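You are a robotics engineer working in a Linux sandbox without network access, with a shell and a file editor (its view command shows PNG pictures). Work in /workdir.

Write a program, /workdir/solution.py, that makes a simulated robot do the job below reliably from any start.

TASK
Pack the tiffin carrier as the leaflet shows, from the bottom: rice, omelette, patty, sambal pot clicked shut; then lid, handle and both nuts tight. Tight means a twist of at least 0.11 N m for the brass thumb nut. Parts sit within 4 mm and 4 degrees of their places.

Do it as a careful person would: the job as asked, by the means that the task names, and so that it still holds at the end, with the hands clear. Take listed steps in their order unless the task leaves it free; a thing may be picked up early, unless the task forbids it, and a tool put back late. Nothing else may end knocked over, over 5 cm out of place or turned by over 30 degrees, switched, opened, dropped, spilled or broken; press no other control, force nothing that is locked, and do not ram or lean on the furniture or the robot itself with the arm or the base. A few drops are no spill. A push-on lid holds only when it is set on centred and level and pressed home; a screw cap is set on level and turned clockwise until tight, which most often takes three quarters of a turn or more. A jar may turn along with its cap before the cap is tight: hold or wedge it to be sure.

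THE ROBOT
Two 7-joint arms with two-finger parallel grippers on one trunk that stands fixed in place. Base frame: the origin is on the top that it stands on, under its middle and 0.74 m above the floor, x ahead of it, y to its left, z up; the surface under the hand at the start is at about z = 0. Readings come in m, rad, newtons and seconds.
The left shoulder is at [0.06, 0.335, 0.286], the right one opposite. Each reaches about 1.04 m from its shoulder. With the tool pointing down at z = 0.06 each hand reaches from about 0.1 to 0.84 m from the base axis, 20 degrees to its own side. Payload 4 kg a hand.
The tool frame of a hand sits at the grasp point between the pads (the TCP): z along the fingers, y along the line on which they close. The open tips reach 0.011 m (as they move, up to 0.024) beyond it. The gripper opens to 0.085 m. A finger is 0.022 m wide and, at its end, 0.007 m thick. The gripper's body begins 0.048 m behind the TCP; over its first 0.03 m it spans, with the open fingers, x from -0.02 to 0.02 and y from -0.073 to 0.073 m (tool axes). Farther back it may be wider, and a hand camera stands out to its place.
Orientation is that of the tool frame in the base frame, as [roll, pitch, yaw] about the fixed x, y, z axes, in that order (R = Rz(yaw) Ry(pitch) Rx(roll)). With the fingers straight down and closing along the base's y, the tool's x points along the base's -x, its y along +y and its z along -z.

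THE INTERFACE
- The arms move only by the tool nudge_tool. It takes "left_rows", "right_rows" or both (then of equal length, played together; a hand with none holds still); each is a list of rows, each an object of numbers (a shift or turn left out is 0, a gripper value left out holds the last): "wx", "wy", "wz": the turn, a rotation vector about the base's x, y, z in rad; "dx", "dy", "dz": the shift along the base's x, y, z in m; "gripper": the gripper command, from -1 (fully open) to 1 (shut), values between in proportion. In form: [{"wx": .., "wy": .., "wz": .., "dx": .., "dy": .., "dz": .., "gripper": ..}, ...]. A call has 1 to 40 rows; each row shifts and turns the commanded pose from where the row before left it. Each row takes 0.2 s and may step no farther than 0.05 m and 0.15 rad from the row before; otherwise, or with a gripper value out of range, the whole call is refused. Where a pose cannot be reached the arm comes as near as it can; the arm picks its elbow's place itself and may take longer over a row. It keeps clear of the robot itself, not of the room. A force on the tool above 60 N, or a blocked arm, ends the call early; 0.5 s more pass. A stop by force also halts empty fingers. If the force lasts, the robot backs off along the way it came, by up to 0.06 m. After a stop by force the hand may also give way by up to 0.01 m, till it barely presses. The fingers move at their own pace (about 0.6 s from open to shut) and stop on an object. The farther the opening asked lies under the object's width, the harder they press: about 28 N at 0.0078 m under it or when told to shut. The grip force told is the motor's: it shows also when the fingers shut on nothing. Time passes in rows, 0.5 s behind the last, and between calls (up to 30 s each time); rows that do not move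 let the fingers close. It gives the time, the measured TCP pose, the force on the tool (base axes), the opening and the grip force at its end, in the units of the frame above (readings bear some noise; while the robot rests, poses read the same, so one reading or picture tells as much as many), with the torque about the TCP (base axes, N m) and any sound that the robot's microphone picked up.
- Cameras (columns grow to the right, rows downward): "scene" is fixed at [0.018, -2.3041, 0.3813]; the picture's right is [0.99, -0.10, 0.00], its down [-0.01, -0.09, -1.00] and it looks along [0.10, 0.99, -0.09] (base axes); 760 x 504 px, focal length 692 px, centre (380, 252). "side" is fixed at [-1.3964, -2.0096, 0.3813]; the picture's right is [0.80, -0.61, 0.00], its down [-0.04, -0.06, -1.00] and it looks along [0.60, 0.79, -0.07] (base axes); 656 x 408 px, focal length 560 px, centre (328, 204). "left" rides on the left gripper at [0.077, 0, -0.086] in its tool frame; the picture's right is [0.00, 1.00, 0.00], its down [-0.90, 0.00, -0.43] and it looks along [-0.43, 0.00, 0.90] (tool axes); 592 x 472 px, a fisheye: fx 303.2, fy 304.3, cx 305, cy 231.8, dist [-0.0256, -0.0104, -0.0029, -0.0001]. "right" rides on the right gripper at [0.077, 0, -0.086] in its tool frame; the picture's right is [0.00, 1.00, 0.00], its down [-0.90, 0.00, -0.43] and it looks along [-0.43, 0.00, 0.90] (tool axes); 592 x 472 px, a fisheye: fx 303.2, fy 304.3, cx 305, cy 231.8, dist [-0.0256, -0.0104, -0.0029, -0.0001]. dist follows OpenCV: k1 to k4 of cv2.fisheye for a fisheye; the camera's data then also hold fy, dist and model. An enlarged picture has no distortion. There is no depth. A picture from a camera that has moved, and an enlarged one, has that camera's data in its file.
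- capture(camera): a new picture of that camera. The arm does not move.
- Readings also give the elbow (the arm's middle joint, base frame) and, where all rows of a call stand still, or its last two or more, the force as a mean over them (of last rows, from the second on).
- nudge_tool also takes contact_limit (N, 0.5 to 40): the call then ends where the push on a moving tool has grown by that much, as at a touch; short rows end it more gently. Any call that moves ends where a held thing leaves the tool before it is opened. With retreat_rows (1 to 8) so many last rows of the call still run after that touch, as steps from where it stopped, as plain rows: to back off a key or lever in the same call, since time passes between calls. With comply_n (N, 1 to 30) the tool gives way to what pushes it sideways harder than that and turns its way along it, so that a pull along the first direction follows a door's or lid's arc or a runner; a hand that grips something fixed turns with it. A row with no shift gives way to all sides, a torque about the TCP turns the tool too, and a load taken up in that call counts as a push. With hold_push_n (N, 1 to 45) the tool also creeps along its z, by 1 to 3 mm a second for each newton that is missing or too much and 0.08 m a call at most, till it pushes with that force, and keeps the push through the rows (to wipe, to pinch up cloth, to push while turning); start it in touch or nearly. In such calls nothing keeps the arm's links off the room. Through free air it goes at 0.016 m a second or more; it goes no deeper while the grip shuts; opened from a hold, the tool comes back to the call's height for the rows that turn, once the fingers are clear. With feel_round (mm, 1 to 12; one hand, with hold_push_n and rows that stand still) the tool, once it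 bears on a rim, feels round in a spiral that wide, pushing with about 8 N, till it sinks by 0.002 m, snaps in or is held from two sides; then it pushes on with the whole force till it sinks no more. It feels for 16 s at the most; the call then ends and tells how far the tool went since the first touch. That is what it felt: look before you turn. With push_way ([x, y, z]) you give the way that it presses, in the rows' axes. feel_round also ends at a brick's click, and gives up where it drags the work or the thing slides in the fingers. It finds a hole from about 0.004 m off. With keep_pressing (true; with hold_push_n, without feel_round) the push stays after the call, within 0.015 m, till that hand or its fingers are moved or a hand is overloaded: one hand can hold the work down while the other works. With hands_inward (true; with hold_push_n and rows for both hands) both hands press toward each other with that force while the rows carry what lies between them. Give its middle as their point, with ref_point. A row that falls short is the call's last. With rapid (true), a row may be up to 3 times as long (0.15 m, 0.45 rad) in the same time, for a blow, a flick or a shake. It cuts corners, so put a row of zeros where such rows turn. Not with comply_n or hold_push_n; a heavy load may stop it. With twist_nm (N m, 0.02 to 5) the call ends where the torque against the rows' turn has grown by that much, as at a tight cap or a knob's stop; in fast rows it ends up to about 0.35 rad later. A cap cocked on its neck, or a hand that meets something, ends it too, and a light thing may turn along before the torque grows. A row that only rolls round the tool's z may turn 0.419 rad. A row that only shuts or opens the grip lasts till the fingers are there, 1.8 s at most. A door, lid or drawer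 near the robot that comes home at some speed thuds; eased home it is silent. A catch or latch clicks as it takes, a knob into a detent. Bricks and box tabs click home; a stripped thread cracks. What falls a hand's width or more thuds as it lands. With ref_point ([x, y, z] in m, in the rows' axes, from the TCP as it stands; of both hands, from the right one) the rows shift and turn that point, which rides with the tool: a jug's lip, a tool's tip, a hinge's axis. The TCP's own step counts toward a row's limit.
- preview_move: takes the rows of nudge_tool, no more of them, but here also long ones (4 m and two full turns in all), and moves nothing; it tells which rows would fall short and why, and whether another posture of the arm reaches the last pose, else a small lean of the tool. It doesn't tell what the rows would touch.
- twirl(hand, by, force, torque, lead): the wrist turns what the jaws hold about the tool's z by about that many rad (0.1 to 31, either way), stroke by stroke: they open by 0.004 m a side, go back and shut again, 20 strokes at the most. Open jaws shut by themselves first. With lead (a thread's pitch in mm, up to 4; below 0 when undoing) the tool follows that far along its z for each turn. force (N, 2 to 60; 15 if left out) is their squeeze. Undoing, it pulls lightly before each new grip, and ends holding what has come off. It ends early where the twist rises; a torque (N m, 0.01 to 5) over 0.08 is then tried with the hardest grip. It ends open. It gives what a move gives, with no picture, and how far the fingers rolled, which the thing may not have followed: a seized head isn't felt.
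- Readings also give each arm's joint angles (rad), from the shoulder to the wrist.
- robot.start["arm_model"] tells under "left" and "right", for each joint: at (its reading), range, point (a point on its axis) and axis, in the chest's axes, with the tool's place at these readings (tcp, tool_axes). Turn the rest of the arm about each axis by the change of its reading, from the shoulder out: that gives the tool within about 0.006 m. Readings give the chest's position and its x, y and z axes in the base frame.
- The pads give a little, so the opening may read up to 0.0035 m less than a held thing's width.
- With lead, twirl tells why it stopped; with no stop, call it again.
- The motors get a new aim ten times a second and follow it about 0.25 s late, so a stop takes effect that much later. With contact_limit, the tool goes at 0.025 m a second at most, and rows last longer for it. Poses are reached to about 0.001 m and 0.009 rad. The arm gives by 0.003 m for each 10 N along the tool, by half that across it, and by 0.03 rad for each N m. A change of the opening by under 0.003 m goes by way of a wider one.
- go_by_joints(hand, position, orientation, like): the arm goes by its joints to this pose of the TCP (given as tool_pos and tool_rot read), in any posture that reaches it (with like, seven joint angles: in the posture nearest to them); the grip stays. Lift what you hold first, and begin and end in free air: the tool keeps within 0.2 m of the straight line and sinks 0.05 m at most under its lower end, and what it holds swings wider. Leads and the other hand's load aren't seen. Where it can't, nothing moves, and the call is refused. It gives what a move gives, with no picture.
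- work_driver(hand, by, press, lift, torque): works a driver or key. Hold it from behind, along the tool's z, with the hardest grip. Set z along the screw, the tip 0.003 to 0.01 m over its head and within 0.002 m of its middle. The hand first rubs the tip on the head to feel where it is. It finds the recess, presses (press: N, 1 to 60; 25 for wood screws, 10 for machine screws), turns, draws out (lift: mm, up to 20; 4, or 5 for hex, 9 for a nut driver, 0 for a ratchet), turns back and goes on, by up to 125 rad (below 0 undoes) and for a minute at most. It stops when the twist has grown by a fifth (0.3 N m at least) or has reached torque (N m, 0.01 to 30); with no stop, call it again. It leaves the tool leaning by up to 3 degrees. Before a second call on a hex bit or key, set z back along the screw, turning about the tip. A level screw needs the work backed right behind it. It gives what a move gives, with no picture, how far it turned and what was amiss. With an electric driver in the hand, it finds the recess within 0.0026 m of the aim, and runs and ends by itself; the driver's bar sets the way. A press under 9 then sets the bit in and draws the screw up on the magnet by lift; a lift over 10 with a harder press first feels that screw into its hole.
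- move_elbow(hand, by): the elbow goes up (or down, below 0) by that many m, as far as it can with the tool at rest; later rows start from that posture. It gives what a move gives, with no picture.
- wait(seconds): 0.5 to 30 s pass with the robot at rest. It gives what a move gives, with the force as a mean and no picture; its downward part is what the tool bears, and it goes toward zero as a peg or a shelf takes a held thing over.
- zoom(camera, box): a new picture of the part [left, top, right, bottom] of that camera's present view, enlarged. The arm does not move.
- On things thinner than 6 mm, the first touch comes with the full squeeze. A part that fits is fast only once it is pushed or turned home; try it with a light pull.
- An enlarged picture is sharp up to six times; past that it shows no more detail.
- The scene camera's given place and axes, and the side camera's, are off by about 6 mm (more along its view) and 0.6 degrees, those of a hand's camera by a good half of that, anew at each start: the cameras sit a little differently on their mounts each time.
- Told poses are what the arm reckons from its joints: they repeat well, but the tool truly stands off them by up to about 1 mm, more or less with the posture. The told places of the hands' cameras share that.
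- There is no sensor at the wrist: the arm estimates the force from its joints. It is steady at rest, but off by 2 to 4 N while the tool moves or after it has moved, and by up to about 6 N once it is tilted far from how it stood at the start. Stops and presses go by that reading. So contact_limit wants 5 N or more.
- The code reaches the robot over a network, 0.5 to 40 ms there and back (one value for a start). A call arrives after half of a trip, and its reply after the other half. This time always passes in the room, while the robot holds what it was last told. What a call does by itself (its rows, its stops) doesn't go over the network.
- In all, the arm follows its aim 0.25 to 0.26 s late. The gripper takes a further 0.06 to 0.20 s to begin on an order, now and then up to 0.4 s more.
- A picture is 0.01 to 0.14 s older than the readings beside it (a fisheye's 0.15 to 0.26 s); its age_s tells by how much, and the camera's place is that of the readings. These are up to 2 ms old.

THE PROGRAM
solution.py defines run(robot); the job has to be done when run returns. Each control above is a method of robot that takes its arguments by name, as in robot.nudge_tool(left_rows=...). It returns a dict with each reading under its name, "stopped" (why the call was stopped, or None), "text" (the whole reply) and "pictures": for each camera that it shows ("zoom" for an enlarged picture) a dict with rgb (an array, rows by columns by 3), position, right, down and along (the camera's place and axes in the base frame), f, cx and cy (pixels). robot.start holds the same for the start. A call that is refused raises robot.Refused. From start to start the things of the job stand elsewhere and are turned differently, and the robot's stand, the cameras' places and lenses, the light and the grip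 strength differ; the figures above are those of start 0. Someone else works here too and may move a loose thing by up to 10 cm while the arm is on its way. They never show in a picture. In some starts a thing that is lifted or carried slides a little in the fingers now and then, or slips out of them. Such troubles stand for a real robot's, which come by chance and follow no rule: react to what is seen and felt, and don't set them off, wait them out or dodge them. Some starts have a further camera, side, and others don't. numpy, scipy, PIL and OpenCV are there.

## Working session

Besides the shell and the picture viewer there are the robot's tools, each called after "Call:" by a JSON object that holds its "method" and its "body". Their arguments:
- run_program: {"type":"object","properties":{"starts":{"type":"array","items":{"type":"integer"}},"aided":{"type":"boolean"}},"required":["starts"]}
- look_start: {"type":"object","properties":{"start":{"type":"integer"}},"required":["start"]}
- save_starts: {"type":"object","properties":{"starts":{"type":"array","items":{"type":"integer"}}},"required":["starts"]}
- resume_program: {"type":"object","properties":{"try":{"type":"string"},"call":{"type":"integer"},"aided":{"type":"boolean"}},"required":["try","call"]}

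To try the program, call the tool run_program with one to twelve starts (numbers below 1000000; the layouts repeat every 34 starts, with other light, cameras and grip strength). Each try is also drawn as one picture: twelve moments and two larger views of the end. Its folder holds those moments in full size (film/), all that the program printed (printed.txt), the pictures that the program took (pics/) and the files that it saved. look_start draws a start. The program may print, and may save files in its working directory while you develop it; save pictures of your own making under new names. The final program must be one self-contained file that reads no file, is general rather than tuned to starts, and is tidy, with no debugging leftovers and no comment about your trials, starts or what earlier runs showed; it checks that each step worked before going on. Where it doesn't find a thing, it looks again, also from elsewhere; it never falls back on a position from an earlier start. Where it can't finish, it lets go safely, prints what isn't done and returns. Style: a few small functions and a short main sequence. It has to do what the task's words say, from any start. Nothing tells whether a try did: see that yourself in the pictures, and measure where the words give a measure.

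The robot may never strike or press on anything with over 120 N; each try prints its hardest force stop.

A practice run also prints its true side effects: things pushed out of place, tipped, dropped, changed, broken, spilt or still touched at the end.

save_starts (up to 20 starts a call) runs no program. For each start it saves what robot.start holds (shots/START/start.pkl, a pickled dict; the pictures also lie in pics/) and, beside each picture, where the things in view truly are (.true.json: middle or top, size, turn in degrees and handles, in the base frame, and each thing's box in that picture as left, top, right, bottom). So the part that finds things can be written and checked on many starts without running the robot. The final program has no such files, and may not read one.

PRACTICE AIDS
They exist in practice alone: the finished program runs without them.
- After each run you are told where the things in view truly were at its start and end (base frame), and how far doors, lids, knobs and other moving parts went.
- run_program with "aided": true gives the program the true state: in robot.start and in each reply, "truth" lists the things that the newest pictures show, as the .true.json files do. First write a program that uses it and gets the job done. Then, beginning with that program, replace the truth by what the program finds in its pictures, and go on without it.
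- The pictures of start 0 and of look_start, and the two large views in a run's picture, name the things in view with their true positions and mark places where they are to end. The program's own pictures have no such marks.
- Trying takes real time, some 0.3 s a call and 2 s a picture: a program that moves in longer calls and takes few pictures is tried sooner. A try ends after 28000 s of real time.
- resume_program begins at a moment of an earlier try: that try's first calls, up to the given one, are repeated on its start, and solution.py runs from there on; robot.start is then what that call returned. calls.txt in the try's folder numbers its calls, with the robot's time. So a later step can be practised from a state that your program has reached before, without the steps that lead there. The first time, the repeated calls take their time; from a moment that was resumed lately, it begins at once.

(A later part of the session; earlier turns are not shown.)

Call:
{"method": "run_program", "body": {"starts": [1,4,6,8,11,14,16,19,21,25,27,32], "aided": true}}

```text
start 1: the program ran to its end; ended at 1176 s after 593 calls; force stops 0; side effects: none; picture: runs/016_start1/film.png
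truly, at the start (base frame, m): tiffin frame middle [0.279, 0.22, 0.119], turned 90.0 degrees; enamel tin middle [0.204, 0.47, 0.031], turned 0.0 degrees; enamel tin middle [0.413, 0.412, 0.031], turned -90.0 degrees; enamel tin middle [0.137, -0.149, 0.027], turned 85.0 degrees; enamel tin middle [0.428, 0.057, 0.031], turned 2.0 degrees; rice mound middle [0.191, 0.599, 0.024], turned -170.0 degrees; spring onion omelette middle [0.515, 0.468, 0.013], turned 92.0 degrees; potato patty middle [0.595, -0.071, 0.011], turned -121.0 degrees; sambal pot middle [0.17, 0.143, 0.018], turned -156.0 degrees; enamel lid middle [0.51, 0.623, 0.018], turned -149.0 degrees; carrying handle middle [0.453, 0.212, 0.032], turned -90.0 degrees; sambal pot lid middle [0.415, -0.224, 0.014], turned 170.0 degrees; brass thumb nut middle [0.305, -0.194, 0.016], turned -125.0 degrees; brass thumb nut middle [0.243, -0.267, 0.008], turned 78.0 degrees; beige prep board middle [0.338, 0.212, 0.004], turned -90.0 degrees; tiffin leaflet middle [0.62, 0.208, 0.133], turned -89.0 degrees
truly, at the end (base frame, m): tiffin frame middle [0.279, 0.22, 0.119], turned 89.0 degrees; enamel tin middle [0.28, 0.221, 0.036], turned -91.0 degrees; enamel tin middle [0.415, 0.409, 0.031], turned -91.0 degrees; enamel tin middle [0.137, -0.149, 0.027], turned 85.0 degrees; enamel tin middle [0.428, 0.057, 0.031], turned 2.0 degrees; rice mound middle [0.267, 0.241, 0.042], turned -51.0 degrees; spring onion omelette middle [0.515, 0.468, 0.013], turned 92.0 degrees; potato patty middle [0.595, -0.071, 0.011], turned -121.0 degrees; sambal pot middle [0.17, 0.143, 0.018], turned -156.0 degrees; enamel lid middle [0.51, 0.623, 0.018], turned -149.0 degrees; carrying handle middle [0.453, 0.212, 0.032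], turned -90.0 degrees; sambal pot lid middle [0.415, -0.224, 0.014], turned 170.0 degrees; brass thumb nut middle [0.305, -0.194, 0.016], turned -125.0 degrees; brass thumb nut middle [0.243, -0.267, 0.008], turned 78.0 degrees; orange t-shirt middle [0.284, -0.642, 0.01], its own corners (two of the hem, then the upper outer ends) [[0.492, -0.809, 0.002], [0.489, -0.501, 0.014], [0.261, -0.527, 0.012], [0.259, -0.774, 0.004]], the middle of its top edge [0.083, -0.627, 0.013], 63% lying open
real 2944 s, robot 1176 s, calls 593, cpu 230, seated 1 ['dropped on purpose', 'there is no way to take hold of the rice', 'there is no way to take hold of the rice', 'the rice is not where it was']

start 4: the program ran to its end; ended at 1088 s after 559 calls; force stops 0; side effects: none; picture: runs/016_start4/film.png
truly, at the start (base frame, m): tiffin frame middle [0.247, 0.039, 0.119], turned 142.0 degrees; enamel tin middle [0.185, 0.219, 0.031], turned -10.0 degrees; enamel tin middle [0.413, 0.212, 0.031], turned -90.0 degrees; enamel tin middle [0.139, -0.16, 0.027], turned 144.0 degrees; enamel tin middle [0.534, -0.294, 0.028], turned -79.0 degrees; rice mound middle [0.16, 0.364, 0.02], turned 157.0 degrees; spring onion omelette middle [0.16, 0.529, 0.009], turned 108.0 degrees; potato patty middle [0.173, -0.39, 0.017], turned -106.0 degrees; sambal pot middle [0.408, -0.259, 0.02], turned -19.0 degrees; enamel lid middle [0.487, 0.423, 0.02], turned -14.0 degrees; carrying handle middle [0.453, 0.012, 0.032], turned -90.0 degrees; sambal pot lid middle [0.413, -0.141, 0.014], turned -110.0 degrees; brass thumb nut middle [0.356, -0.47, 0.008], turned -88.0 degrees; brass thumb nut middle [0.342, -0.252, 0.016], turned -60.0 degrees; beige prep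 board middle [0.338, 0.012, 0.004], turned -90.0 degrees; tiffin leaflet middle [0.623, 0.032, 0.133], turned -92.0 degrees
truly, at the end (base frame, m): tiffin frame middle [0.247, 0.039, 0.119], turned 142.0 degrees; enamel tin middle [0.248, 0.039, 0.036], turned -38.0 degrees; enamel tin middle [0.248, 0.038, 0.078], turned -38.0 degrees; enamel tin middle [0.106, 0.031, 0.023], turned 98.0 degrees; enamel tin middle [0.534, -0.294, 0.028], turned -79.0 degrees; rice mound middle [0.248, 0.039, 0.032], turned -55.0 degrees; spring onion omelette middle [0.248, 0.038, 0.067], turned 111.0 degrees; potato patty middle [0.173, -0.39, 0.017], turned -106.0 degrees; sambal pot middle [0.408, -0.259, 0.02], turned -19.0 degrees; enamel lid middle [0.487, 0.423, 0.02], turned -14.0 degrees; carrying handle middle [0.453, 0.012, 0.032], turned -90.0 degrees; sambal pot lid middle [0.413, -0.141, 0.014], turned -110.0 degrees; brass thumb nut middle [0.356, -0.47, 0.008], turned -88.0 degrees; brass thumb nut middle [0.342, -0.252, 0.016], turned -60.0 degrees; orange t-shirt middle [0.284, -0.842, 0.01], its own corners (two of the hem, then the upper outer ends) [[0.492, -1.009, 0.002], [0.489, -0.701, 0.014], [0.261, -0.727, 0.012], [0.259, -0.974, 0.004]], the middle of its top edge [0.083, -0.827, 0.013], 63% lying open
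real 2742 s, robot 1088 s, calls 559, cpu 257, seated 4 ['stopped in row 2 (left hand): the held thing left t', 'the rice is not where it was', 'the fingers have no proper hold on the rice', 'dropped on purpose']

start 6: the program ran to its end; ended at 2101 s after 1057 calls; force stops 0; side effects: tf rice was dropped, not set down; tf lid was dropped, not set down; tf tin was dropped, not set down; picture: runs/016_start6/film.png
truly, at the start (base frame, m): tiffin frame middle [0.307, 0.025, 0.119], turned 104.0 degrees; enamel tin middle [0.236, 0.202, 0.031], turned -91.0 degrees; enamel tin middle [0.413, 0.212, 0.031], turned -90.0 degrees; enamel tin middle [0.231, -0.171, 0.031], turned -131.0 degrees; enamel tin middle [0.43, -0.203, 0.031], turned -113.0 degrees; rice mound middle [0.207, 0.387, 0.024], turned 76.0 degrees; spring onion omelette middle [0.334, 0.53, 0.009], turned 139.0 degrees; potato patty middle [0.161, -0.408, 0.015], turned -108.0 degrees; sambal pot middle [0.508, -0.384, 0.018], turned -128.0 degrees; enamel lid middle [0.454, 0.36, 0.02], turned 2.0 degrees; carrying handle middle [0.467, 0.019, 0.032], turned 75.0 degrees; sambal pot lid middle [0.293, -0.426, 0.014], turned -144.0 degrees; brass thumb nut middle [0.23, -0.318, 0.016], turned 175.0 degrees; brass thumb nut middle [0.45, -0.472, 0.008], turned 114.0 degrees; tiffin leaflet middle [0.623, 0.012, 0.133], turned -90.0 degrees; beige prep board middle [0.338, 0.012, 0.004], turned -90.0 degrees
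truly, at the end (base frame, m): tiffin frame middle [0.307, 0.025, 0.119], turned 103.0 degrees; enamel tin middle [0.307, 0.025, 0.036], turned -76.0 degrees; enamel tin middle [0.307, 0.023, 0.078], turned 103.0 degrees; enamel tin middle [0.307, 0.025, 0.12], turned -77.0 degrees; enamel tin middle [0.307, 0.025, 0.162], turned -77.0 degrees; rice mound middle [0.241, 0.17, 0.033], turned 125.0 degrees; spring onion omelette middle [0.307, 0.023, 0.067], turned 62.0 degrees; potato patty middle [0.308, 0.026, 0.111], turned -11.0 degrees; sambal pot middle [0.309, 0.025, 0.155], turned -56.0 degrees; enamel lid middle [0.307, 0.025, 0.192], turned 1.0 degrees; carrying handle middle [0.306, 0.025, 0.228], turned 103.0 degrees; sambal pot lid middle [0.309, 0.025, 0.166], turned -75.0 degrees; brass thumb nut middle [0.292, 0.089, 0.225], turned -115.0 degrees; brass thumb nut middle [0.322, -0.039, 0.225], turned -173.0 degrees; orange t-shirt middle [0.284, -0.842, 0.01], its own corners (two of the hem, then the upper outer ends) [[0.492, -1.009, 0.002], [0.489, -0.701, 0.014], [0.261, -0.727, 0.012], [0.259, -0.974, 0.004]], the middle of its top edge [0.083, -0.827, 0.013], 63% lying open
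real 5414 s, robot 2101 s, calls 1057, cpu 294, seated 12 ['dropped on purpose', 'there is no way to take hold of the rice', 'there is no way to take hold of the rice', 'there is no way to take hold of the rice']

start 8: the program ran to its end; ended at 1453 s after 782 calls; force stops 0; side effects: none; picture: runs/016_start8/film.png
truly, at the start (base frame, m): tiffin frame middle [0.247, -0.004, 0.119], turned 106.0 degrees; enamel tin middle [0.211, 0.207, 0.031], turned -67.0 degrees; enamel tin middle [0.413, 0.212, 0.031], turned -90.0 degrees; enamel tin middle [0.303, -0.202, 0.031], turned 178.0 degrees; enamel tin middle [0.456, -0.218, 0.031], turned 91.0 degrees; rice mound middle [0.374, 0.388, 0.024], turned -148.0 degrees; spring onion omelette middle [0.227, 0.386, 0.017], turned -43.0 degrees; potato patty middle [0.359, -0.498, 0.011], turned -125.0 degrees; sambal pot middle [0.593, -0.325, 0.012], turned -129.0 degrees; enamel lid middle [0.494, 0.377, 0.02], turned 78.0 degrees; carrying handle middle [0.447, -0.043, 0.032], turned -113.0 degrees; sambal pot lid middle [0.113, -0.159, 0.006], turned 91.0 degrees; brass thumb nut middle [0.353, -0.299, 0.016], turned 39.0 degrees; brass thumb nut middle [0.293, -0.494, 0.008], turned -81.0 degrees; tiffin leaflet middle [0.628, 0.012, 0.133], turned -91.0 degrees; beige prep board middle [0.338, 0.012, 0.004], turned -90.0 degrees
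truly, at the end (base frame, m): tiffin frame middle [0.247, -0.004, 0.119], turned 106.0 degrees; enamel tin middle [0.248, -0.004, 0.036], turned -74.0 degrees; enamel tin middle [0.249, -0.003, 0.078], turned -74.0 degrees; enamel tin middle [0.304, -0.201, 0.031], turned 178.0 degrees; enamel tin middle [0.456, -0.218, 0.031], turned 91.0 degrees; spring onion omelette middle [0.289, 0.029, 0.109], turned -94.0 degrees; potato patty middle [0.359, -0.498, 0.011], turned -125.0 degrees; sambal pot middle [0.593, -0.325, 0.012], turned -129.0 degrees; enamel lid middle [0.494, 0.377, 0.02], turned 78.0 degrees; carrying handle middle [0.447, -0.043, 0.032], turned -113.0 degrees; sambal pot lid middle [0.113, -0.159, 0.006], turned 91.0 degrees; brass thumb nut middle [0.353, -0.299, 0.016], turned 39.0 degrees; brass thumb nut middle [0.293, -0.494, 0.008], turned -81.0 degrees; orange t-shirt middle [0.284, -0.842, 0.01], its own corners (two of the hem, then the upper outer ends) [[0.492, -1.009, 0.002], [0.489, -0.701, 0.014], [0.261, -0.727, 0.012], [0.259, -0.974, 0.004]], the middle of its top edge [0.083, -0.827, 0.013], 63% lying open
real 3743 s, robot 1453 s, calls 782, cpu 277, seated 3 ['dropped on purpose', 'dropped on purpose', 'dropped on purpose', 'the omelette is not to be seen']

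start 11: the program ran to its end; ended at 2492 s after 1242 calls; force stops 0; side effects: tf lid was dropped, not set down; tf tin was dropped, not set down; tf rice was dropped, not set down; tf tin was dropped, not set down; picture: runs/016_start11/film.png
truly, at the start (base frame, m): tiffin frame middle [0.265, -0.159, 0.119], turned 161.0 degrees; enamel tin middle [0.213, 0.073, 0.031], turned -6.0 degrees; enamel tin middle [0.413, 0.012, 0.031], turned -90.0 degrees; enamel tin middle [0.236, -0.349, 0.031], turned -1.0 degrees; enamel tin middle [0.428, -0.406, 0.031], turned 2.0 degrees; rice mound middle [0.069, 0.192, 0.016], turned 115.0 degrees; spring onion omelette middle [0.229, 0.338, 0.009], turned 137.0 degrees; potato patty middle [0.26, -0.514, 0.019], turned -157.0 degrees; sambal pot middle [0.443, -0.63, 0.02], turned 154.0 degrees; enamel lid middle [0.403, 0.276, 0.018], turned 74.0 degrees; carrying handle middle [0.453, -0.188, 0.032], turned -90.0 degrees; sambal pot lid middle [0.343, -0.604, 0.014], turned -71.0 degrees; brass thumb nut middle [0.245, -0.592, 0.016], turned -6.0 degrees; brass thumb nut middle [0.199, -0.707, 0.008], turned -9.0 degrees; tiffin leaflet middle [0.621, -0.171, 0.133], turned -91.0 degrees; beige prep board middle [0.338, -0.188, 0.004], turned -90.0 degrees
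truly, at the end (base frame, m): tiffin frame middle [0.265, -0.159, 0.119], turned 161.0 degrees; enamel tin middle [0.264, -0.161, 0.036], turned -19.0 degrees; enamel tin middle [0.265, -0.16, 0.078], turned 161.0 degrees; enamel tin middle [0.265, -0.159, 0.12], turned 161.0 degrees; enamel tin middle [0.265, -0.16, 0.162], turned -19.0 degrees; spring onion omelette middle [0.275, -0.144, 0.067], turned 93.0 degrees; potato patty middle [0.266, -0.16, 0.111], turned -150.0 degrees; sambal pot middle [0.264, -0.159, 0.155], turned -125.0 degrees; enamel lid middle [0.265, -0.161, 0.192], turned 47.0 degrees; carrying handle middle [0.265, -0.16, 0.228], turned 161.0 degrees; sambal pot lid middle [0.264, -0.159, 0.166], turned -22.0 degrees; brass thumb nut middle [0.327, -0.181, 0.225], turned 64.0 degrees
real 6106 s, robot 2492 s, calls 1242, cpu 456, seated 11 ['dropped on purpose', 'there is no way to take hold of the rice', 'there is no way to take hold of the rice', 'there is no way to take hold of the rice']

start 14: the program ran to its end; ended at 1337 s after 807 calls; force stops 0; side effects: none; picture: runs/016_start14/film.png
truly, at the start (base frame, m): tiffin frame middle [0.288, 0.121, 0.119], turned 175.0 degrees; enamel tin middle [0.265, 0.276, 0.031], turned -91.0 degrees; enamel tin middle [0.408, 0.296, 0.031], turned -104.0 degrees; enamel tin middle [0.143, -0.096, 0.028], turned 62.0 degrees; enamel tin middle [0.424, -0.117, 0.031], turned -53.0 degrees; rice mound middle [0.177, 0.435, 0.021], turned 0.0 degrees; spring onion omelette middle [0.329, 0.456, 0.017], turned -75.0 degrees; potato patty middle [0.279, -0.468, 0.011], turned -114.0 degrees; sambal pot middle [0.338, -0.312, 0.02], turned 163.0 degrees;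 enamel lid middle [0.485, 0.495, 0.02], turned -168.0 degrees; carrying handle middle [0.456, 0.072, 0.032], turned -91.0 degrees; sambal pot lid middle [0.272, -0.13, 0.014], turned 92.0 degrees; brass thumb nut middle [0.196, -0.303, 0.016], turned 90.0 degrees; brass thumb nut middle [0.391, -0.253, 0.016], turned 100.0 degrees; beige prep board middle [0.341, 0.074, 0.004], turned -91.0 degrees; tiffin leaflet middle [0.633, 0.056, 0.133], turned -90.0 degrees
truly, at the end (base frame, m): tiffin frame middle [0.288, 0.121, 0.119], turned 175.0 degrees; enamel tin middle [0.287, 0.121, 0.036], turned 175.0 degrees; enamel tin middle [0.287, 0.12, 0.078], turned 175.0 degrees; enamel tin middle [0.287, 0.121, 0.12], turned 175.0 degrees; enamel tin middle [0.287, 0.122, 0.162], turned -4.0 degrees; rice mound middle [0.287, 0.121, 0.032], turned 135.0 degrees; spring onion omelette middle [0.287, 0.12, 0.067], turned -161.0 degrees; potato patty middle [0.287, 0.122, 0.111], turned -1.0 degrees; sambal pot middle [0.287, 0.122, 0.155], turned -141.0 degrees; enamel lid middle [0.287, 0.122, 0.192], turned 159.0 degrees; carrying handle middle [0.158, 0.125, 0.024], turned -94.0 degrees; sambal pot lid middle [0.287, 0.122, 0.166], turned 83.0 degrees; brass thumb nut middle [0.196, -0.303, 0.016], turned 90.0 degrees; brass thumb nut middle [0.391, -0.253, 0.016], turned 100.0 degrees; orange t-shirt middle [0.284, -0.792, 0.01], its own corners (two of the hem, then the upper outer ends) [[0.492, -0.959, 0.002], [0.489, -0.651, 0.014], [0.261, -0.677, 0.012], [0.259, -0.924, 0.004]], the middle of its top edge [0.083, -0.777, 0.013], 63% lying open
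real 3194 s, robot 1338 s, calls 807, cpu 159, seated 10 ['stopped in row 1 (left hand): the held thing left t', 'dropped on purpose', 'stopped (left hand): the held thing left the tool; ', 'dropped on purpose']

start 16: the program ran to its end; ended at 2164 s after 1113 calls; force stops 0; side effects: tf rice was dropped, not set down; tf handle was dropped, not set down; tf tin was dropped, not set down; tf tin was dropped, not set down; tf lid was dropped, not set down; picture: runs/016_start16/film.png
truly, at the start (base frame, m): tiffin frame middle [0.323, -0.188, 0.119], turned -90.0 degrees; enamel tin middle [0.229, -0.003, 0.031], turned -92.0 degrees; enamel tin middle [0.399, -0.007, 0.031], turned -71.0 degrees; enamel tin middle [0.209, -0.379, 0.031], turned 89.0 degrees; enamel tin middle [0.187, -0.605, 0.031], turned -85.0 degrees; rice mound middle [0.111, 0.209, 0.016], turned 68.0 degrees; spring onion omelette middle [0.317, 0.23, 0.017], turned 24.0 degrees; potato patty middle [0.37, -0.705, 0.011], turned 165.0 degrees; sambal pot middle [0.377, -0.578, 0.02], turned 17.0 degrees; enamel lid middle [0.487, 0.205, 0.02], turned -156.0 degrees; carrying handle middle [0.453, -0.188, 0.032], turned -90.0 degrees; sambal pot lid middle [0.618, -0.445, 0.006], turned 47.0 degrees; brass thumb nut middle [0.461, -0.417, 0.016], turned -71.0 degrees; brass thumb nut middle [0.286, -0.601, 0.016], turned 31.0 degrees; tiffin leaflet middle [0.625, -0.111, 0.133], turned -87.0 degrees; orange t-shirt middle [0.284, -1.042, 0.01], its own corners (two of the hem, then the upper outer ends) [[0.492, -1.209, 0.002], [0.489, -0.901, 0.014], [0.261, -0.927, 0.012], [0.259, -1.174, 0.004]], the middle of its top edge [0.083, -1.027, 0.013], 63%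 lying open
truly, at the end (base frame, m): tiffin frame middle [0.323, -0.187, 0.119], turned -90.0 degrees; enamel tin middle [0.325, -0.188, 0.036], turned -91.0 degrees; enamel tin middle [0.324, -0.187, 0.078], turned -90.0 degrees; enamel tin middle [0.323, -0.187, 0.12], turned -91.0 degrees; enamel tin middle [0.324, -0.188, 0.162], turned -91.0 degrees; rice mound middle [0.333, -0.198, 0.032], turned 121.0 degrees; spring onion omelette middle [0.325, -0.188, 0.067], turned 15.0 degrees; potato patty middle [0.325, -0.186, 0.111], turned -52.0 degrees; sambal pot middle [0.325, -0.188, 0.155], turned 42.0 degrees; enamel lid middle [0.323, -0.187, 0.192], turned -174.0 degrees; carrying handle middle [0.324, -0.187, 0.228], turned -91.0 degrees; brass thumb nut middle [0.323, -0.253, 0.225], turned -21.0 degrees; brass thumb nut middle [0.324, -0.121, 0.225], turned 64.0 degrees
real 5529 s, robot 2164 s, calls 1113, cpu 284, seated 12 ['dropped on purpose', 'dropped on purpose', 'there is no way to take hold of the rice', 'there is no way to take hold of the rice']

start 19: the program ran to its end; ended at 2239 s after 1175 calls; force stops 1, the hardest at 96 N; side effects: tf lid was dropped, not set down; tf rice was dropped, not set down; tf tin was dropped, not set down; picture: runs/016_start19/film.png
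truly, at the start (base frame, m): tiffin frame middle [0.277, 0.009, 0.119], turned -75.0 degrees; enamel tin middle [0.222, 0.201, 0.031], turned 25.0 degrees; enamel tin middle [0.413, 0.212, 0.031], turned -90.0 degrees; enamel tin middle [0.134, -0.178, 0.027], turned -154.0 degrees; enamel tin middle [0.413, -0.188, 0.031], turned -90.0 degrees; rice mound middle [0.159, 0.356, 0.02], turned -23.0 degrees; spring onion omelette middle [0.301, 0.461, 0.017], turned -139.0 degrees; potato patty middle [0.46, -0.459, 0.015], turned -92.0 degrees; sambal pot middle [0.369, -0.315, 0.02], turned -33.0 degrees; enamel lid middle [0.516, 0.411, 0.017], turned -89.0 degrees; carrying handle middle [0.443, -0.015, 0.032], turned -68.0 degrees; sambal pot lid middle [0.168, -0.47, 0.006], turned -125.0 degrees; brass thumb nut middle [0.447, -0.39, 0.016], turned 71.0 degrees; brass thumb nut middle [0.25, -0.312, 0.016], turned 55.0 degrees; tiffin leaflet middle [0.623, 0.001, 0.133], turned -87.0 degrees; beige prep board middle [0.338, 0.012, 0.004], turned -90.0 degrees
truly, at the end (base frame, m): tiffin frame middle [0.283, 0.013, 0.119], turned -84.0 degrees; enamel tin middle [0.282, 0.012, 0.036], turned 96.0 degrees; enamel tin middle [0.283, 0.013, 0.078], turned -84.0 degrees; enamel tin middle [0.283, 0.013, 0.12], turned -84.0 degrees; enamel tin middle [0.284, 0.014, 0.162], turned -85.0 degrees; rice mound middle [0.282, 0.011, 0.032], turned -95.0 degrees; spring onion omelette middle [0.283, 0.013, 0.067], turned 150.0 degrees; potato patty middle [0.284, 0.013, 0.111], turned -30.0 degrees; sambal pot middle [0.284, 0.014, 0.155], turned 13.0 degrees; enamel lid middle [0.283, 0.013, 0.192], turned -175.0 degrees; carrying handle middle [0.283, 0.013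, 0.228], turned -84.0 degrees; sambal pot lid middle [0.284, 0.014, 0.166], turned 12.0 degrees; brass thumb nut middle [0.29, -0.052, 0.225], turned 127.0 degrees; brass thumb nut middle [0.276, 0.079, 0.225], turned -160.0 degrees; orange t-shirt middle [0.284, -0.842, 0.01], its own corners (two of the hem, then the upper outer ends) [[0.492, -1.009, 0.002], [0.489, -0.701, 0.014], [0.261, -0.727, 0.012], [0.259, -0.974, 0.004]], the middle of its top edge [0.083, -0.827, 0.013], 63% lying open
real 6063 s, robot 2239 s, calls 1175, cpu 264, seated 13 ['dropped on purpose', 'dropped on purpose', 'the fingers have no proper hold on the tin', 'dropped on purpose']

start 21: the program ran to its end; ended at 1761 s after 1000 calls; force stops 0; side effects: none; picture: runs/016_start21/film.png
truly, at the start (base frame, m): tiffin frame middle [0.233, -0.009, 0.119], turned -73.0 degrees; enamel tin middle [0.203, 0.223, 0.031], turned -1.0 degrees; enamel tin middle [0.42, 0.205, 0.031], turned -19.0 degrees; enamel tin middle [0.242, -0.191, 0.031], turned 169.0 degrees; enamel tin middle [0.418, -0.22, 0.031], turned 95.0 degrees; rice mound middle [0.228, 0.347, 0.024], turned -90.0 degrees; spring onion omelette middle [0.211, 0.433, 0.017], turned 140.0 degrees; potato patty middle [0.36, -0.369, 0.019], turned -86.0 degrees; sambal pot middle [0.227, -0.411, 0.02], turned 109.0 degrees; enamel lid middle [0.395, 0.414, 0.02], turned -2.0 degrees; carrying handle middle [0.44, -0.017, 0.032], turned -61.0 degrees; sambal pot lid middle [0.331, -0.44, 0.013], turned -5.0 degrees; brass thumb nut middle [0.301, -0.506, 0.008], turned -68.0 degrees; brass thumb nut middle [0.507, -0.379, 0.009], turned 150.0 degrees; tiffin leaflet middle [0.634, -0.057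, 0.133], turned -90.0 degrees; beige prep board middle [0.338, 0.012, 0.004], turned -90.0 degrees
truly, at the end (base frame, m): tiffin frame middle [0.233, -0.009, 0.119], turned -73.0 degrees; enamel tin middle [0.233, -0.009, 0.036], turned 107.0 degrees; enamel tin middle [0.232, -0.008, 0.078], turned -73.0 degrees; enamel tin middle [0.231, -0.009, 0.12], turned 107.0 degrees; enamel tin middle [0.236, -0.009, 0.163], turned 107.0 degrees; rice mound middle [0.232, -0.009, 0.032], turned -132.0 degrees; spring onion omelette middle [0.233, -0.009, 0.067], turned 86.0 degrees; potato patty middle [0.232, -0.008, 0.111], turned -30.0 degrees; sambal pot middle [0.24, -0.004, 0.157], turned -157.0 degrees; enamel lid middle [0.395, 0.414, 0.02], turned -2.0 degrees; carrying handle middle [0.44, -0.017, 0.032], turned -61.0 degrees; sambal pot lid middle [0.216, 0.022, 0.165], turned 22.0 degrees; brass thumb nut middle [0.301, -0.506, 0.008], turned -68.0 degrees; brass thumb nut middle [0.507, -0.379, 0.009], turned 150.0 degrees; orange t-shirt middle [0.284, -0.842, 0.01], its own corners (two of the hem, then the upper outer ends) [[0.492, -1.009, 0.002], [0.489, -0.701, 0.014], [0.261, -0.727, 0.012], [0.259, -0.974, 0.004]], the middle of its top edge [0.083, -0.827, 0.013], 63% lying open
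real 4179 s, robot 1761 s, calls 1000, cpu 269, seated 8 ['dropped on purpose', 'dropped on purpose', 'dropped on purpose', 'the left arm fell short']

start 25: the program ran to its end; ended at 1741 s after 929 calls; force stops 0; side effects: tf handle was dropped, not set down; tf rice was dropped, not set down; tf tin was dropped, not set down; picture: runs/016_start25/film.png
truly, at the start (base frame, m): tiffin frame middle [0.301, 0.166, 0.119], turned 7.0 degrees; enamel tin middle [0.183, 0.492, 0.031], turned 177.0 degrees; enamel tin middle [0.411, 0.459, 0.031], turned 171.0 degrees; enamel tin middle [0.138, -0.023, 0.027], turned 112.0 degrees; enamel tin middle [0.42, -0.016, 0.031], turned 171.0 degrees; rice mound middle [0.16, 0.267, 0.02], turned 154.0 degrees; spring onion omelette middle [0.206, 0.666, 0.016], turned -25.0 degrees; potato patty middle [0.158, -0.201, 0.015], turned -149.0 degrees; sambal pot middle [0.36, -0.251, 0.017], turned 16.0 degrees; enamel lid middle [0.452, 0.634, 0.02], turned -42.0 degrees; carrying handle middle [0.381, 0.075, 0.032], turned 1.0 degrees; sambal pot lid middle [0.567, -0.2, 0.006], turned 46.0 degrees; brass thumb nut middle [0.455, -0.172, 0.016], turned 106.0 degrees; brass thumb nut middle [0.393, -0.127, 0.016], turned 23.0 degrees; beige prep board middle [0.338, 0.212, 0.004], turned -90.0 degrees; tiffin leaflet middle [0.626, 0.214, 0.133], turned -92.0 degrees
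truly, at the end (base frame, m): tiffin frame middle [0.301, 0.166, 0.119], turned 7.0 degrees; enamel tin middle [0.301, 0.166, 0.162], turned -174.0 degrees; enamel tin middle [0.301, 0.167, 0.036], turned 7.0 degrees; enamel tin middle [0.301, 0.167, 0.078], turned 7.0 degrees; enamel tin middle [0.3, 0.167, 0.12], turned -173.0 degrees; rice mound middle [0.32, 0.155, 0.032], turned -66.0 degrees; sambal pot middle [0.301, 0.167, 0.155], turned 123.0 degrees; enamel lid middle [0.301, 0.166, 0.192], turned -114.0 degrees; carrying handle middle [0.221, 0.19, 0.081], turned -5.0 degrees; sambal pot lid middle [0.366, 0.146, 0.032], turned 117.0 degrees; brass thumb nut middle [0.455, -0.172, 0.016], turned 106.0 degrees; orange t-shirt middle [0.284, -0.642, 0.01], its own corners (two of the hem, then the upper outer ends) [[0.492, -0.809, 0.002], [0.489, -0.501, 0.014], [0.261, -0.527, 0.012], [0.259, -0.774, 0.004]], the middle of its top edge [0.083, -0.627, 0.013], 63% lying open
real 4078 s, robot 1741 s, calls 929, cpu 282, seated 8 ['dropped on purpose', 'stopped in row 3 (left hand): the held thing left t', 'the fingers have no proper hold on the rice', 'the fingers have no proper hold on the rice']

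start 27: the program ran to its end; ended at 2008 s after 1009 calls; force stops 0; side effects: tf tin was dropped, not set down; tf lid was dropped, not set down; tf handle was dropped, not set down; picture: runs/016_start27/film.png
truly, at the start (base frame, m): tiffin frame middle [0.349, 0.212, 0.119], turned 165.0 degrees; enamel tin middle [0.258, 0.412, 0.031], turned -90.0 degrees; enamel tin middle [0.434, 0.42, 0.031], turned 77.0 degrees; enamel tin middle [0.165, 0.009, 0.029], turned 52.0 degrees; enamel tin middle [0.413, 0.012, 0.031], turned -90.0 degrees; rice mound middle [0.106, 0.505, 0.016], turned -123.0 degrees; spring onion omelette middle [0.354, 0.645, 0.017], turned 121.0 degrees; potato patty middle [0.345, -0.286, 0.011], turned 26.0 degrees; sambal pot middle [0.317, -0.177, 0.02], turned 72.0 degrees; enamel lid middle [0.494, 0.619, 0.02], turned -97.0 degrees; carrying handle middle [0.487, 0.238, 0.032], turned -79.0 degrees; sambal pot lid middle [0.452, -0.172, 0.014], turned 141.0 degrees; brass thumb nut middle [0.225, -0.232, 0.016], turned 29.0 degrees; brass thumb nut middle [0.32, -0.037, 0.016], turned -34.0 degrees; beige prep board middle [0.338, 0.212, 0.004], turned -90.0 degrees; tiffin leaflet middle [0.627, 0.258, 0.133], turned -89.0 degrees
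truly, at the end (base frame, m): tiffin frame middle [0.349, 0.212, 0.119], turned 164.0 degrees; enamel tin middle [0.347, 0.212, 0.036], turned 164.0 degrees; enamel tin middle [0.348, 0.212, 0.078], turned -16.0 degrees; enamel tin middle [0.348, 0.212, 0.12], turned 164.0 degrees; enamel tin middle [0.348, 0.211, 0.162], turned -16.0 degrees; potato patty middle [0.352, 0.228, 0.111], turned -50.0 degrees; sambal pot middle [0.348, 0.211, 0.155], turned 105.0 degrees; enamel lid middle [0.349, 0.212, 0.192], turned -126.0 degrees; carrying handle middle [0.349, 0.212, 0.228], turned 165.0 degrees; sambal pot lid middle [0.348, 0.211, 0.166], turned 149.0 degrees; brass thumb nut middle [0.285, 0.23, 0.225], turned 84.0 degrees; brass thumb nut middle [0.412, 0.194, 0.225], turned 13.0 degrees; orange t-shirt middle [0.284, -0.642, 0.01], its own corners (two of the hem, then the upper outer ends) [[0.492, -0.809, 0.002], [0.489, -0.501, 0.014], [0.261, -0.527, 0.012], [0.259, -0.774, 0.004]], the middle of its top edge [0.083, -0.627, 0.013], 63% lying open
real 5266 s, robot 2008 s, calls 1009, cpu 255, seated 12 ['dropped on purpose', 'dropped on purpose', 'dropped on purpose', 'the patty is not to be seen']

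start 32: the program ran to its end; ended at 2711 s after 1357 calls; force stops 0; side effects: tf lid was dropped, not set down; tf rice was dropped, not set down; tf tin was dropped, not set down; picture: runs/016_start32/film.png
truly, at the start (base frame, m): tiffin frame middle [0.273, -0.138, 0.119], turned -90.0 degrees; enamel tin middle [0.208, 0.062, 0.031], turned -90.0 degrees; enamel tin middle [0.363, 0.062, 0.031], turned -90.0 degrees; enamel tin middle [0.208, -0.338, 0.031], turned -90.0 degrees; enamel tin middle [0.384, -0.327, 0.031], turned 98.0 degrees; rice mound middle [0.243, 0.262, 0.024], turned 37.0 degrees; spring onion omelette middle [0.071, 0.216, 0.009], turned -120.0 degrees; potato patty middle [0.171, -0.21, 0.019], turned -84.0 degrees; sambal pot middle [0.182, -0.473, 0.02], turned 77.0 degrees; enamel lid middle [0.445, 0.26, 0.02], turned 67.0 degrees; carrying handle middle [0.403, -0.138, 0.032], turned -90.0 degrees; sambal pot lid middle [0.222, -0.636, 0.006], turned 146.0 degrees; brass thumb nut middle [0.426, -0.446, 0.016], turned 155.0 degrees; brass thumb nut middle [0.299, -0.673, 0.008], turned -59.0 degrees; tiffin leaflet middle [0.578, -0.179, 0.133], turned -91.0 degrees; beige prep board middle [0.288, -0.138, 0.004], turned -90.0 degrees
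truly, at the end (base frame, m): tiffin frame middle [0.273, -0.138, 0.119], turned -91.0 degrees; enamel tin middle [0.272, -0.139, 0.036], turned -91.0 degrees; enamel tin middle [0.273, -0.14, 0.078], turned -91.0 degrees; enamel tin middle [0.273, -0.138, 0.12], turned 89.0 degrees; enamel tin middle [0.273, -0.138, 0.162], turned -91.0 degrees; rice mound middle [0.276, -0.143, 0.032], turned -39.0 degrees; sambal pot middle [0.277, -0.15, 0.155], turned 88.0 degrees; enamel lid middle [0.273, -0.137, 0.192], turned 36.0 degrees; carrying handle middle [0.273, -0.138, 0.228], turned -90.0 degrees; sambal pot lid middle [0.222, -0.636, 0.006], turned 146.0 degrees; brass thumb nut middle [0.272, -0.204, 0.225], turned -141.0 degrees
real 6287 s, robot 2711 s, calls 1357, cpu 500, seated 8 ['dropped on purpose', 'there is no way to take hold of the rice', 'there is no way to take hold of the rice', 'the rice is not where it was']
```

```bash
cd /workdir && ls && wc -l src/*.py && cat src/10_geom.py src/20_hand.py src/30_view.py
```

```text
__pycache__
dev
pics
runs
shots
solution.py
src
src_010
src_012
src_013
start0
   95 src/10_geom.py
   31 src/20_hand.py
  225 src/30_view.py
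  156 src/40_arm.py
  172 src/50_parts.py
  247 src/60_scene.py
  205 src/70_plan.py
  135 src/75_handle.py
  314 src/80_job.py
 1580 total
from dataclasses import dataclass, replace
from functools import cached_property
from typing import Callable

import cv2
import numpy as np
from scipy.ndimage import gaussian_filter1d
from scipy.optimize import linear_sum_assignment
from scipy.spatial import KDTree
from scipy.spatial.distance import cdist
from scipy.spatial.transform import Rotation

MM = 0.001
UP = np.array([0.0, 0.0, 1.0])
HANDS = ("left", "right")


class Trouble(Exception):
    """A step did not work out."""


class Missing(Trouble):
    """A close look or a grip did not find what was expected."""


class Refusal(Trouble):
    """The robot turned a call down and did not move."""


# ---------------------------------------------------------------- poses (4 x 4)

def unit(v):
    return v / (np.linalg.norm(v, axis=-1, keepdims=True) + 1e-12)


def pose(position=(0, 0, 0), rotation=None):
    out = np.eye(4)
    out[:3, 3] = position
    if rotation is not None:
        out[:3, :3] = rotation
    return out


def shift(x=0.0, y=0.0, z=0.0):
    return pose((x, y, z))


def turn(x=0.0, y=0.0, z=0.0):
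    return pose(rotation=Rotation.from_rotvec((x, y, z)).as_matrix())


def inverse(frame):
    return pose(-frame[:3, 3] @ frame[:3, :3], frame[:3, :3].T)


def apply(frame, points):
    return np.asarray(points) @ frame[:3, :3].T + frame[:3, 3]


def heading(frame):
    return np.arctan2(frame[1, 0], frame[0, 0])


def lean(frame):
    return np.arccos(min(1.0, abs(frame[2, 2])))


def is_upside_down(frame):
    return frame[2, 2] < 0


def upright(frame):
    return pose(frame[:3, 3]) @ turn(z=heading(frame))


def gap(a, b):
    """Level distance between two poses."""
    return np.linalg.norm(a[:2, 3] - b[:2, 3])


def difference(goal, start):
    """Shift and rotation vector from one pose to another, in base axes."""
    spin = Rotation.from_matrix(goal[:3, :3] @ start[:3, :3].T).as_rotvec()
    return np.r_[goal[:3, 3] - start[:3, 3], spin]


def at_height(frame, height):
    return shift(z=height - frame[2, 3]) @ frame


FINGERS_DOWN = turn(y=np.pi)


def plumb(tool):
    return upright(tool @ FINGERS_DOWN) @ FINGERS_DOWN


# ---------------------------------------------------------------- the hand's shape

OPEN = 0.0852


def tip_reach(width):
    """How far the fingertips stand beyond the TCP at this opening."""
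    return np.sqrt(0.0575 ** 2 - (width / 2 - 0.0057) ** 2) - 0.0329


def hand_boxes(width):
    """Fingers, links, body, camera and wrist as boxes (low, high corner) in the tool frame."""
    half, tip = width / 2 / MM, tip_reach(width) / MM
    span = max(half + 32, 64)
    finger = [(11, half + 7, tip), (8, half + 12.5, tip - 9), (14, half + 20, tip - 39), (20, span, tip - 44)]
    boxes = [[(-x, half, tip - 75), (x, y, z)] for x, y, z in finger]
    boxes += [[(-x, -y, tip - 75), (x, -half, z)] for x, y, z in finger]
    boxes += [[(-20, -span, -100), (20, span, -53)],
              [(-36, -36, -310), (36, 36, -72)],
              [(30, -13, -135), (98, 13, -86)],
              [(30, -46, -175), (78, 46, -136)]]
    return np.array(boxes) * MM


def clearance(tool, boxes, points):
    """The least distance from boxes that ride with the tool to these points."""
    points = apply(inverse(tool), points)
    points = points[np.all(np.abs(points[:, :2]) < 0.2, axis=1)][:, None]
    return np.linalg.norm(np.maximum(np.maximum(boxes[:, 0] - points, points - boxes[:, 1]), 0), axis=2).min(initial=1)


# ---------------------------------------------------------------- pictures and edge fitting

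def to_pixels(lens, camera, points):
    """Pixel coordinates of base-frame points, for a fisheye or an enlarged picture."""
    x, y, z = np.moveaxis(apply(inverse(camera), points), -1, 0)
    if "dist" in lens:
        radius = np.hypot(x, y) + 1e-9
        angle = np.arctan2(radius, z)
        scale = angle * np.polyval([*lens["dist"][::-1], 1], angle ** 2) / radius
    else:
        scale = 1 / np.maximum(z, 1e-3)
    return np.stack([lens["cx"] + lens["f"] * x * scale,
                     lens["cy"] + lens.get("fy", lens["f"]) * y * scale], -1)


@dataclass
class View:
    """A picture of a hand's camera, with the boxes (tool frame) that block its sight."""
    picture: dict
    camera: np.ndarray
    tool: np.ndarray
    screens: np.ndarray

    @property
    def eye(self):
        return self.camera[:3, 3]

    @cached_property
    def tones(self):
        return np.log(self.picture["rgb"].astype(np.float32) + 12)

    def colours(self, points):
        """Logarithms of the colours at these points."""
        pixels = (to_pixels(self.picture, self.camera, points) - 0.5).astype(np.float32)
        found = cv2.remap(self.tones, pixels.reshape(len(points), -1, 2), None, cv2.INTER_LINEAR,
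                          borderMode=cv2.BORDER_REPLICATE)
        return found.reshape(*pixels.shape[:-1], 3)

    def shows(self, points):
        """Which points are inside the picture and not hidden by the hand."""
        pixels = to_pixels(self.picture, self.camera, points)
        size = np.array(self.picture["rgb"].shape[1::-1])
        seen = np.all((pixels > 3) & (pixels < size - 3), axis=-1)
        if "dist" in self.picture:
            seen &= unit(points - self.eye) @ self.camera[:3, 2] > 0.56
        eye = apply(inverse(self.tool), self.eye)
        ray = apply(inverse(self.tool), points[seen]) - eye + 1e-9
        clear = np.ones(len(ray), bool)
        for low, high in self.screens:
            near, far = (low - 0.7 * MM - eye) / ray, (high + 0.7 * MM - eye) / ray
            enter, leave = np.minimum(near, far).max(-1), np.maximum(near, far).min(-1)
            clear &= (enter > leave) | (enter > 1) | (leave < 0)
        seen[seen] = clear
        return seen

    def smoothed(self, point, size):
        """The view without the detail under this size at a point."""
        pixels = int(size * self.picture["f"] / np.linalg.norm(point - self.eye)) | 1
        return replace(self, picture=dict(self.picture, rgb=cv2.medianBlur(self.picture["rgb"], pixels)))


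# An outline is a function of the eye's place that returns rows of visible edge points:
# x, y, z, the edge's direction, and how far the surface bulges out to its right. All in mm.

def line(start, end, count, bulge=0.0):
    points = np.linspace(start, end, count)
    return np.c_[points, np.tile(unit(points[-1] - points[0]), (count, 1)), np.full(count, bulge)]


def circle(radius, z, count, x=0.0, bulge=0.0):
    angle = np.arange(count) * 2 * np.pi / count
    cos, sin, zero = np.cos(angle), np.sin(angle), np.zeros(count)
    return np.c_[x + radius * cos, radius * sin, z + zero, -sin, cos, zero, bulge + zero]


def tube(edges):
    """Both sides of a wire that runs along these edge points."""
    return np.vstack([edges, edges * (1, 1, 1, -1, -1, -1, 1)])


def facing(eye, edges, slope):
    """Whether a face at a circle, its normal this many degrees above level, is turned to the eye."""
    outward = np.cross(edges[:, 3:6], UP)
    normal = outward * np.cos(np.radians(slope)) + UP * np.sin(np.radians(slope))
    return np.sum(normal * (eye - edges[:, :3]), axis=1) > 0


def corner(eye, edges, low, high):
    """The part of a circle that shows as an edge, between faces of these two slopes."""
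    below, above = facing(eye, edges, low), facing(eye, edges, high)
    edges[below & ~above, 3:6] *= -1
    return edges[(below ^ above) | (below & above & (edges[:, 6] == 0))]


def flanks(eye, radius, bottom, top, count, x=0.0):
    """The two outline lines of an upright cylinder."""
    distance = np.hypot(eye[0] - x, eye[1])
    if distance < 1.2 * radius:
        return np.zeros((0, 7))
    toward, half = np.arctan2(eye[1], eye[0] - x), np.arccos(radius / distance)
    rows = []
    for angle, ends in ((toward + half, (bottom, top)), (toward - half, (top, bottom))):
        foot = (x + radius * np.cos(angle), radius * np.sin(angle))
        rows.append(line((*foot, ends[0]), (*foot, ends[1]), count))
    return np.vstack(rows)


def drum(eye, radius, bottom, top, rounding=0.0):
    """The edges of a short cylinder."""
    upper = circle(radius - rounding, top - rounding, 48, bulge=rounding)
    lower = circle(radius - rounding, bottom + rounding, 48, bulge=rounding)
    return np.vstack([corner(eye, upper, 0, 90), corner(eye, lower, -90, 0),
                      flanks(eye, radius, bottom + rounding + 1, top - rounding - 1, 3)])


def not_behind(eye, edges, radius, bottom, top):
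    """Drops edge points that an upright cylinder round the origin hides."""
    along = edges[:, None, :3] + np.linspace(0.005, 0.7, 60)[:, None] * (eye - edges[:, None, :3])
    inside = (np.hypot(along[..., 0], along[..., 1]) < radius) & (along[..., 2] > bottom) & (along[..., 2] < top)
    return edges[~inside.any(axis=1)]


def edge_points(view, outline, place):
    """The visible points of an outline in the base frame, with their directions and normals."""
    edges = outline(apply(inverse(place), view.eye) / MM)
    points, along = apply(place, edges[:, :3] * MM), edges[:, 3:6] @ place[:3, :3].T
    normal = unit(np.cross(points - view.eye, along))
    points = points + edges[:, 6:] * MM * normal
    seen = view.shows(points)
    return points[seen], along[seen], normal[seen]


def edge_offsets(view, outline, place, reach):
    """Outline points, their normals, and the offset and strength of the nearest edge in the picture."""
    points, along, normal = edge_points(view, outline, place)
    if not len(points):
        return np.zeros((0, 8))
    pixel = np.linalg.norm(points - view.eye, axis=1).mean() / view.picture["f"]
    step = max(reach / 12, pixel / 2)
    offsets = np.arange(-28, 29) * step
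    grid = (points[:, None, None] + offsets[:, None, None] * normal[:, None, None]
            + np.array([-3, 0, 3])[:, None] * step * along[:, None, None])
    profile = view.colours(grid).mean(axis=2)
    slope = np.linalg.norm(gaussian_filter1d(profile, 1.6, axis=1, order=1, mode="nearest"), axis=2) * 4
    left, mid, right = slope[:, :-2], slope[:, 1:-1], slope[:, 2:]
    merit = np.sqrt(mid) * np.exp(-0.5 * (offsets[1:-1] / reach) ** 2) * ((mid >= left) & (mid > right))
    best = np.arange(len(points)), merit.argmax(axis=1)
    vertex = 0.5 * (left - right)[best] / np.minimum((left - 2 * mid + right)[best], -1e-9)
    offset = offsets[1:-1][best[1]] + step * np.clip(vertex, -1, 1)
    return np.c_[points, normal, offset, mid[best] ** 2 / (mid[best] ** 2 + 0.07 ** 2)]


def fit(views, outline, guess, slack, reaches):
    """Moves an outline onto the edges in the views; returns its pose and the share of it that is borne out.

    slack is how far the guess may be off (mm and degrees, own axes); reaches are the search widths in mm.
    """
    place, slack = guess, np.array(slack) * np.repeat([MM, np.pi / 180], 3) + 1e-7
    for reach in np.array(reaches) * MM:
        found = np.vstack([edge_offsets(view, outline, place, reach) for view in views])
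        if len(found) < 8:
            return guess, 0.0
        points, normal = apply(inverse(place), found[:, :3]), found[:, 3:6] @ place[:3, :3]
        offset, strength = found[:, 6], found[:, 7]
        jacobian, step = np.c_[normal, np.cross(points, normal)], np.zeros(6)
        prior = difference(inverse(place) @ guess, np.eye(4))
        for spread in np.array([1.0, 0.7, 0.5, 0.35, 0.25]) * reach:
            weight = strength / (1 + ((offset - jacobian @ step) / spread) ** 2) ** 2 / reach ** 2
            step = np.linalg.solve(jacobian.T * weight @ jacobian + np.diag(slack ** -2.0),
                                   jacobian.T * weight @ offset + prior / slack ** 2)
        place = place @ shift(*step[:3]) @ turn(*step[3:])
    return place, np.mean(strength * np.exp(-((offset - jacobian @ step) / (0.6 * reach)) ** 2))


def lattice(spans, step):
    """Shifts (m) that fill a box of these half sizes (mm)."""
    axes = [np.arange(-(span // size), span // size + 1) * size for span, size in zip(spans, np.broadcast_to(step, 3))]
    return np.stack(np.meshgrid(*axes), axis=-1).reshape(-1, 3) * MM


def slide(views, outline, guess, shifts, blur):
    """For each shift of a guess, how well the outline then runs along edges rather than over texture."""
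    match = [np.zeros((len(shifts), 1))]
    for view in views:
        points, along, normal = edge_points(view, outline, guess)
        if len(points):
            moved = points + shifts[:, None]
            across, lengthwise = (np.sum((view.colours(moved + step) - view.colours(moved - step)) ** 2, axis=2)
                                  for step in (blur * normal, blur * along))
            match.append(across / (across + 3 * lengthwise + 0.12 ** 2))
    return np.hstack(match).mean(axis=1)


def best(results):
    return max(results, key=lambda result: result[1])


def peak(values):
    return np.unravel_index(values.argmax(), values.shape)


def search(views, outline, guesses, shifts, slack, reaches, tries=8):
    """Slides each guess about, then fits the most promising distinct places."""
    reach = reaches[0] * MM
    match = np.array([slide(views, outline, guess, shifts, 0.6 * reach) for guess in guesses])
    results = []
    for _ in range(tries):
        which, where = peak(match)
        results.append(fit(views, outline, pose(shifts[where]) @ guesses[which], slack, reaches))
        match[which, np.linalg.norm(shifts - shifts[where], axis=1) < 1.5 * reach] = 0
    return best(results)


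def pad_outline(eye):
    """The edges of both open finger pads in the tool frame."""
    rows = []
    for side in (1, -1):
        face, back, outer = side * 42.45, side * 44.03, side * 49.07
        rows += [line((10.9, back, -24), (10.9, back, 4), 10), line((10.9, outer, -24), (10.9, outer, -4), 10),
                 line((-10.9, face, -24), (-10.9, face, 4), 10), line((-7, face, 11.3), (7, face, 11.3), 6),
                 line((-9, face, -25.92), (9, face, -25.92), 6)]
        rows += [line((10.9, back + side, z), (10.9, outer - side, z), 6) for z in (-25.92, 8.04)]
    return np.vstack(rows)
```

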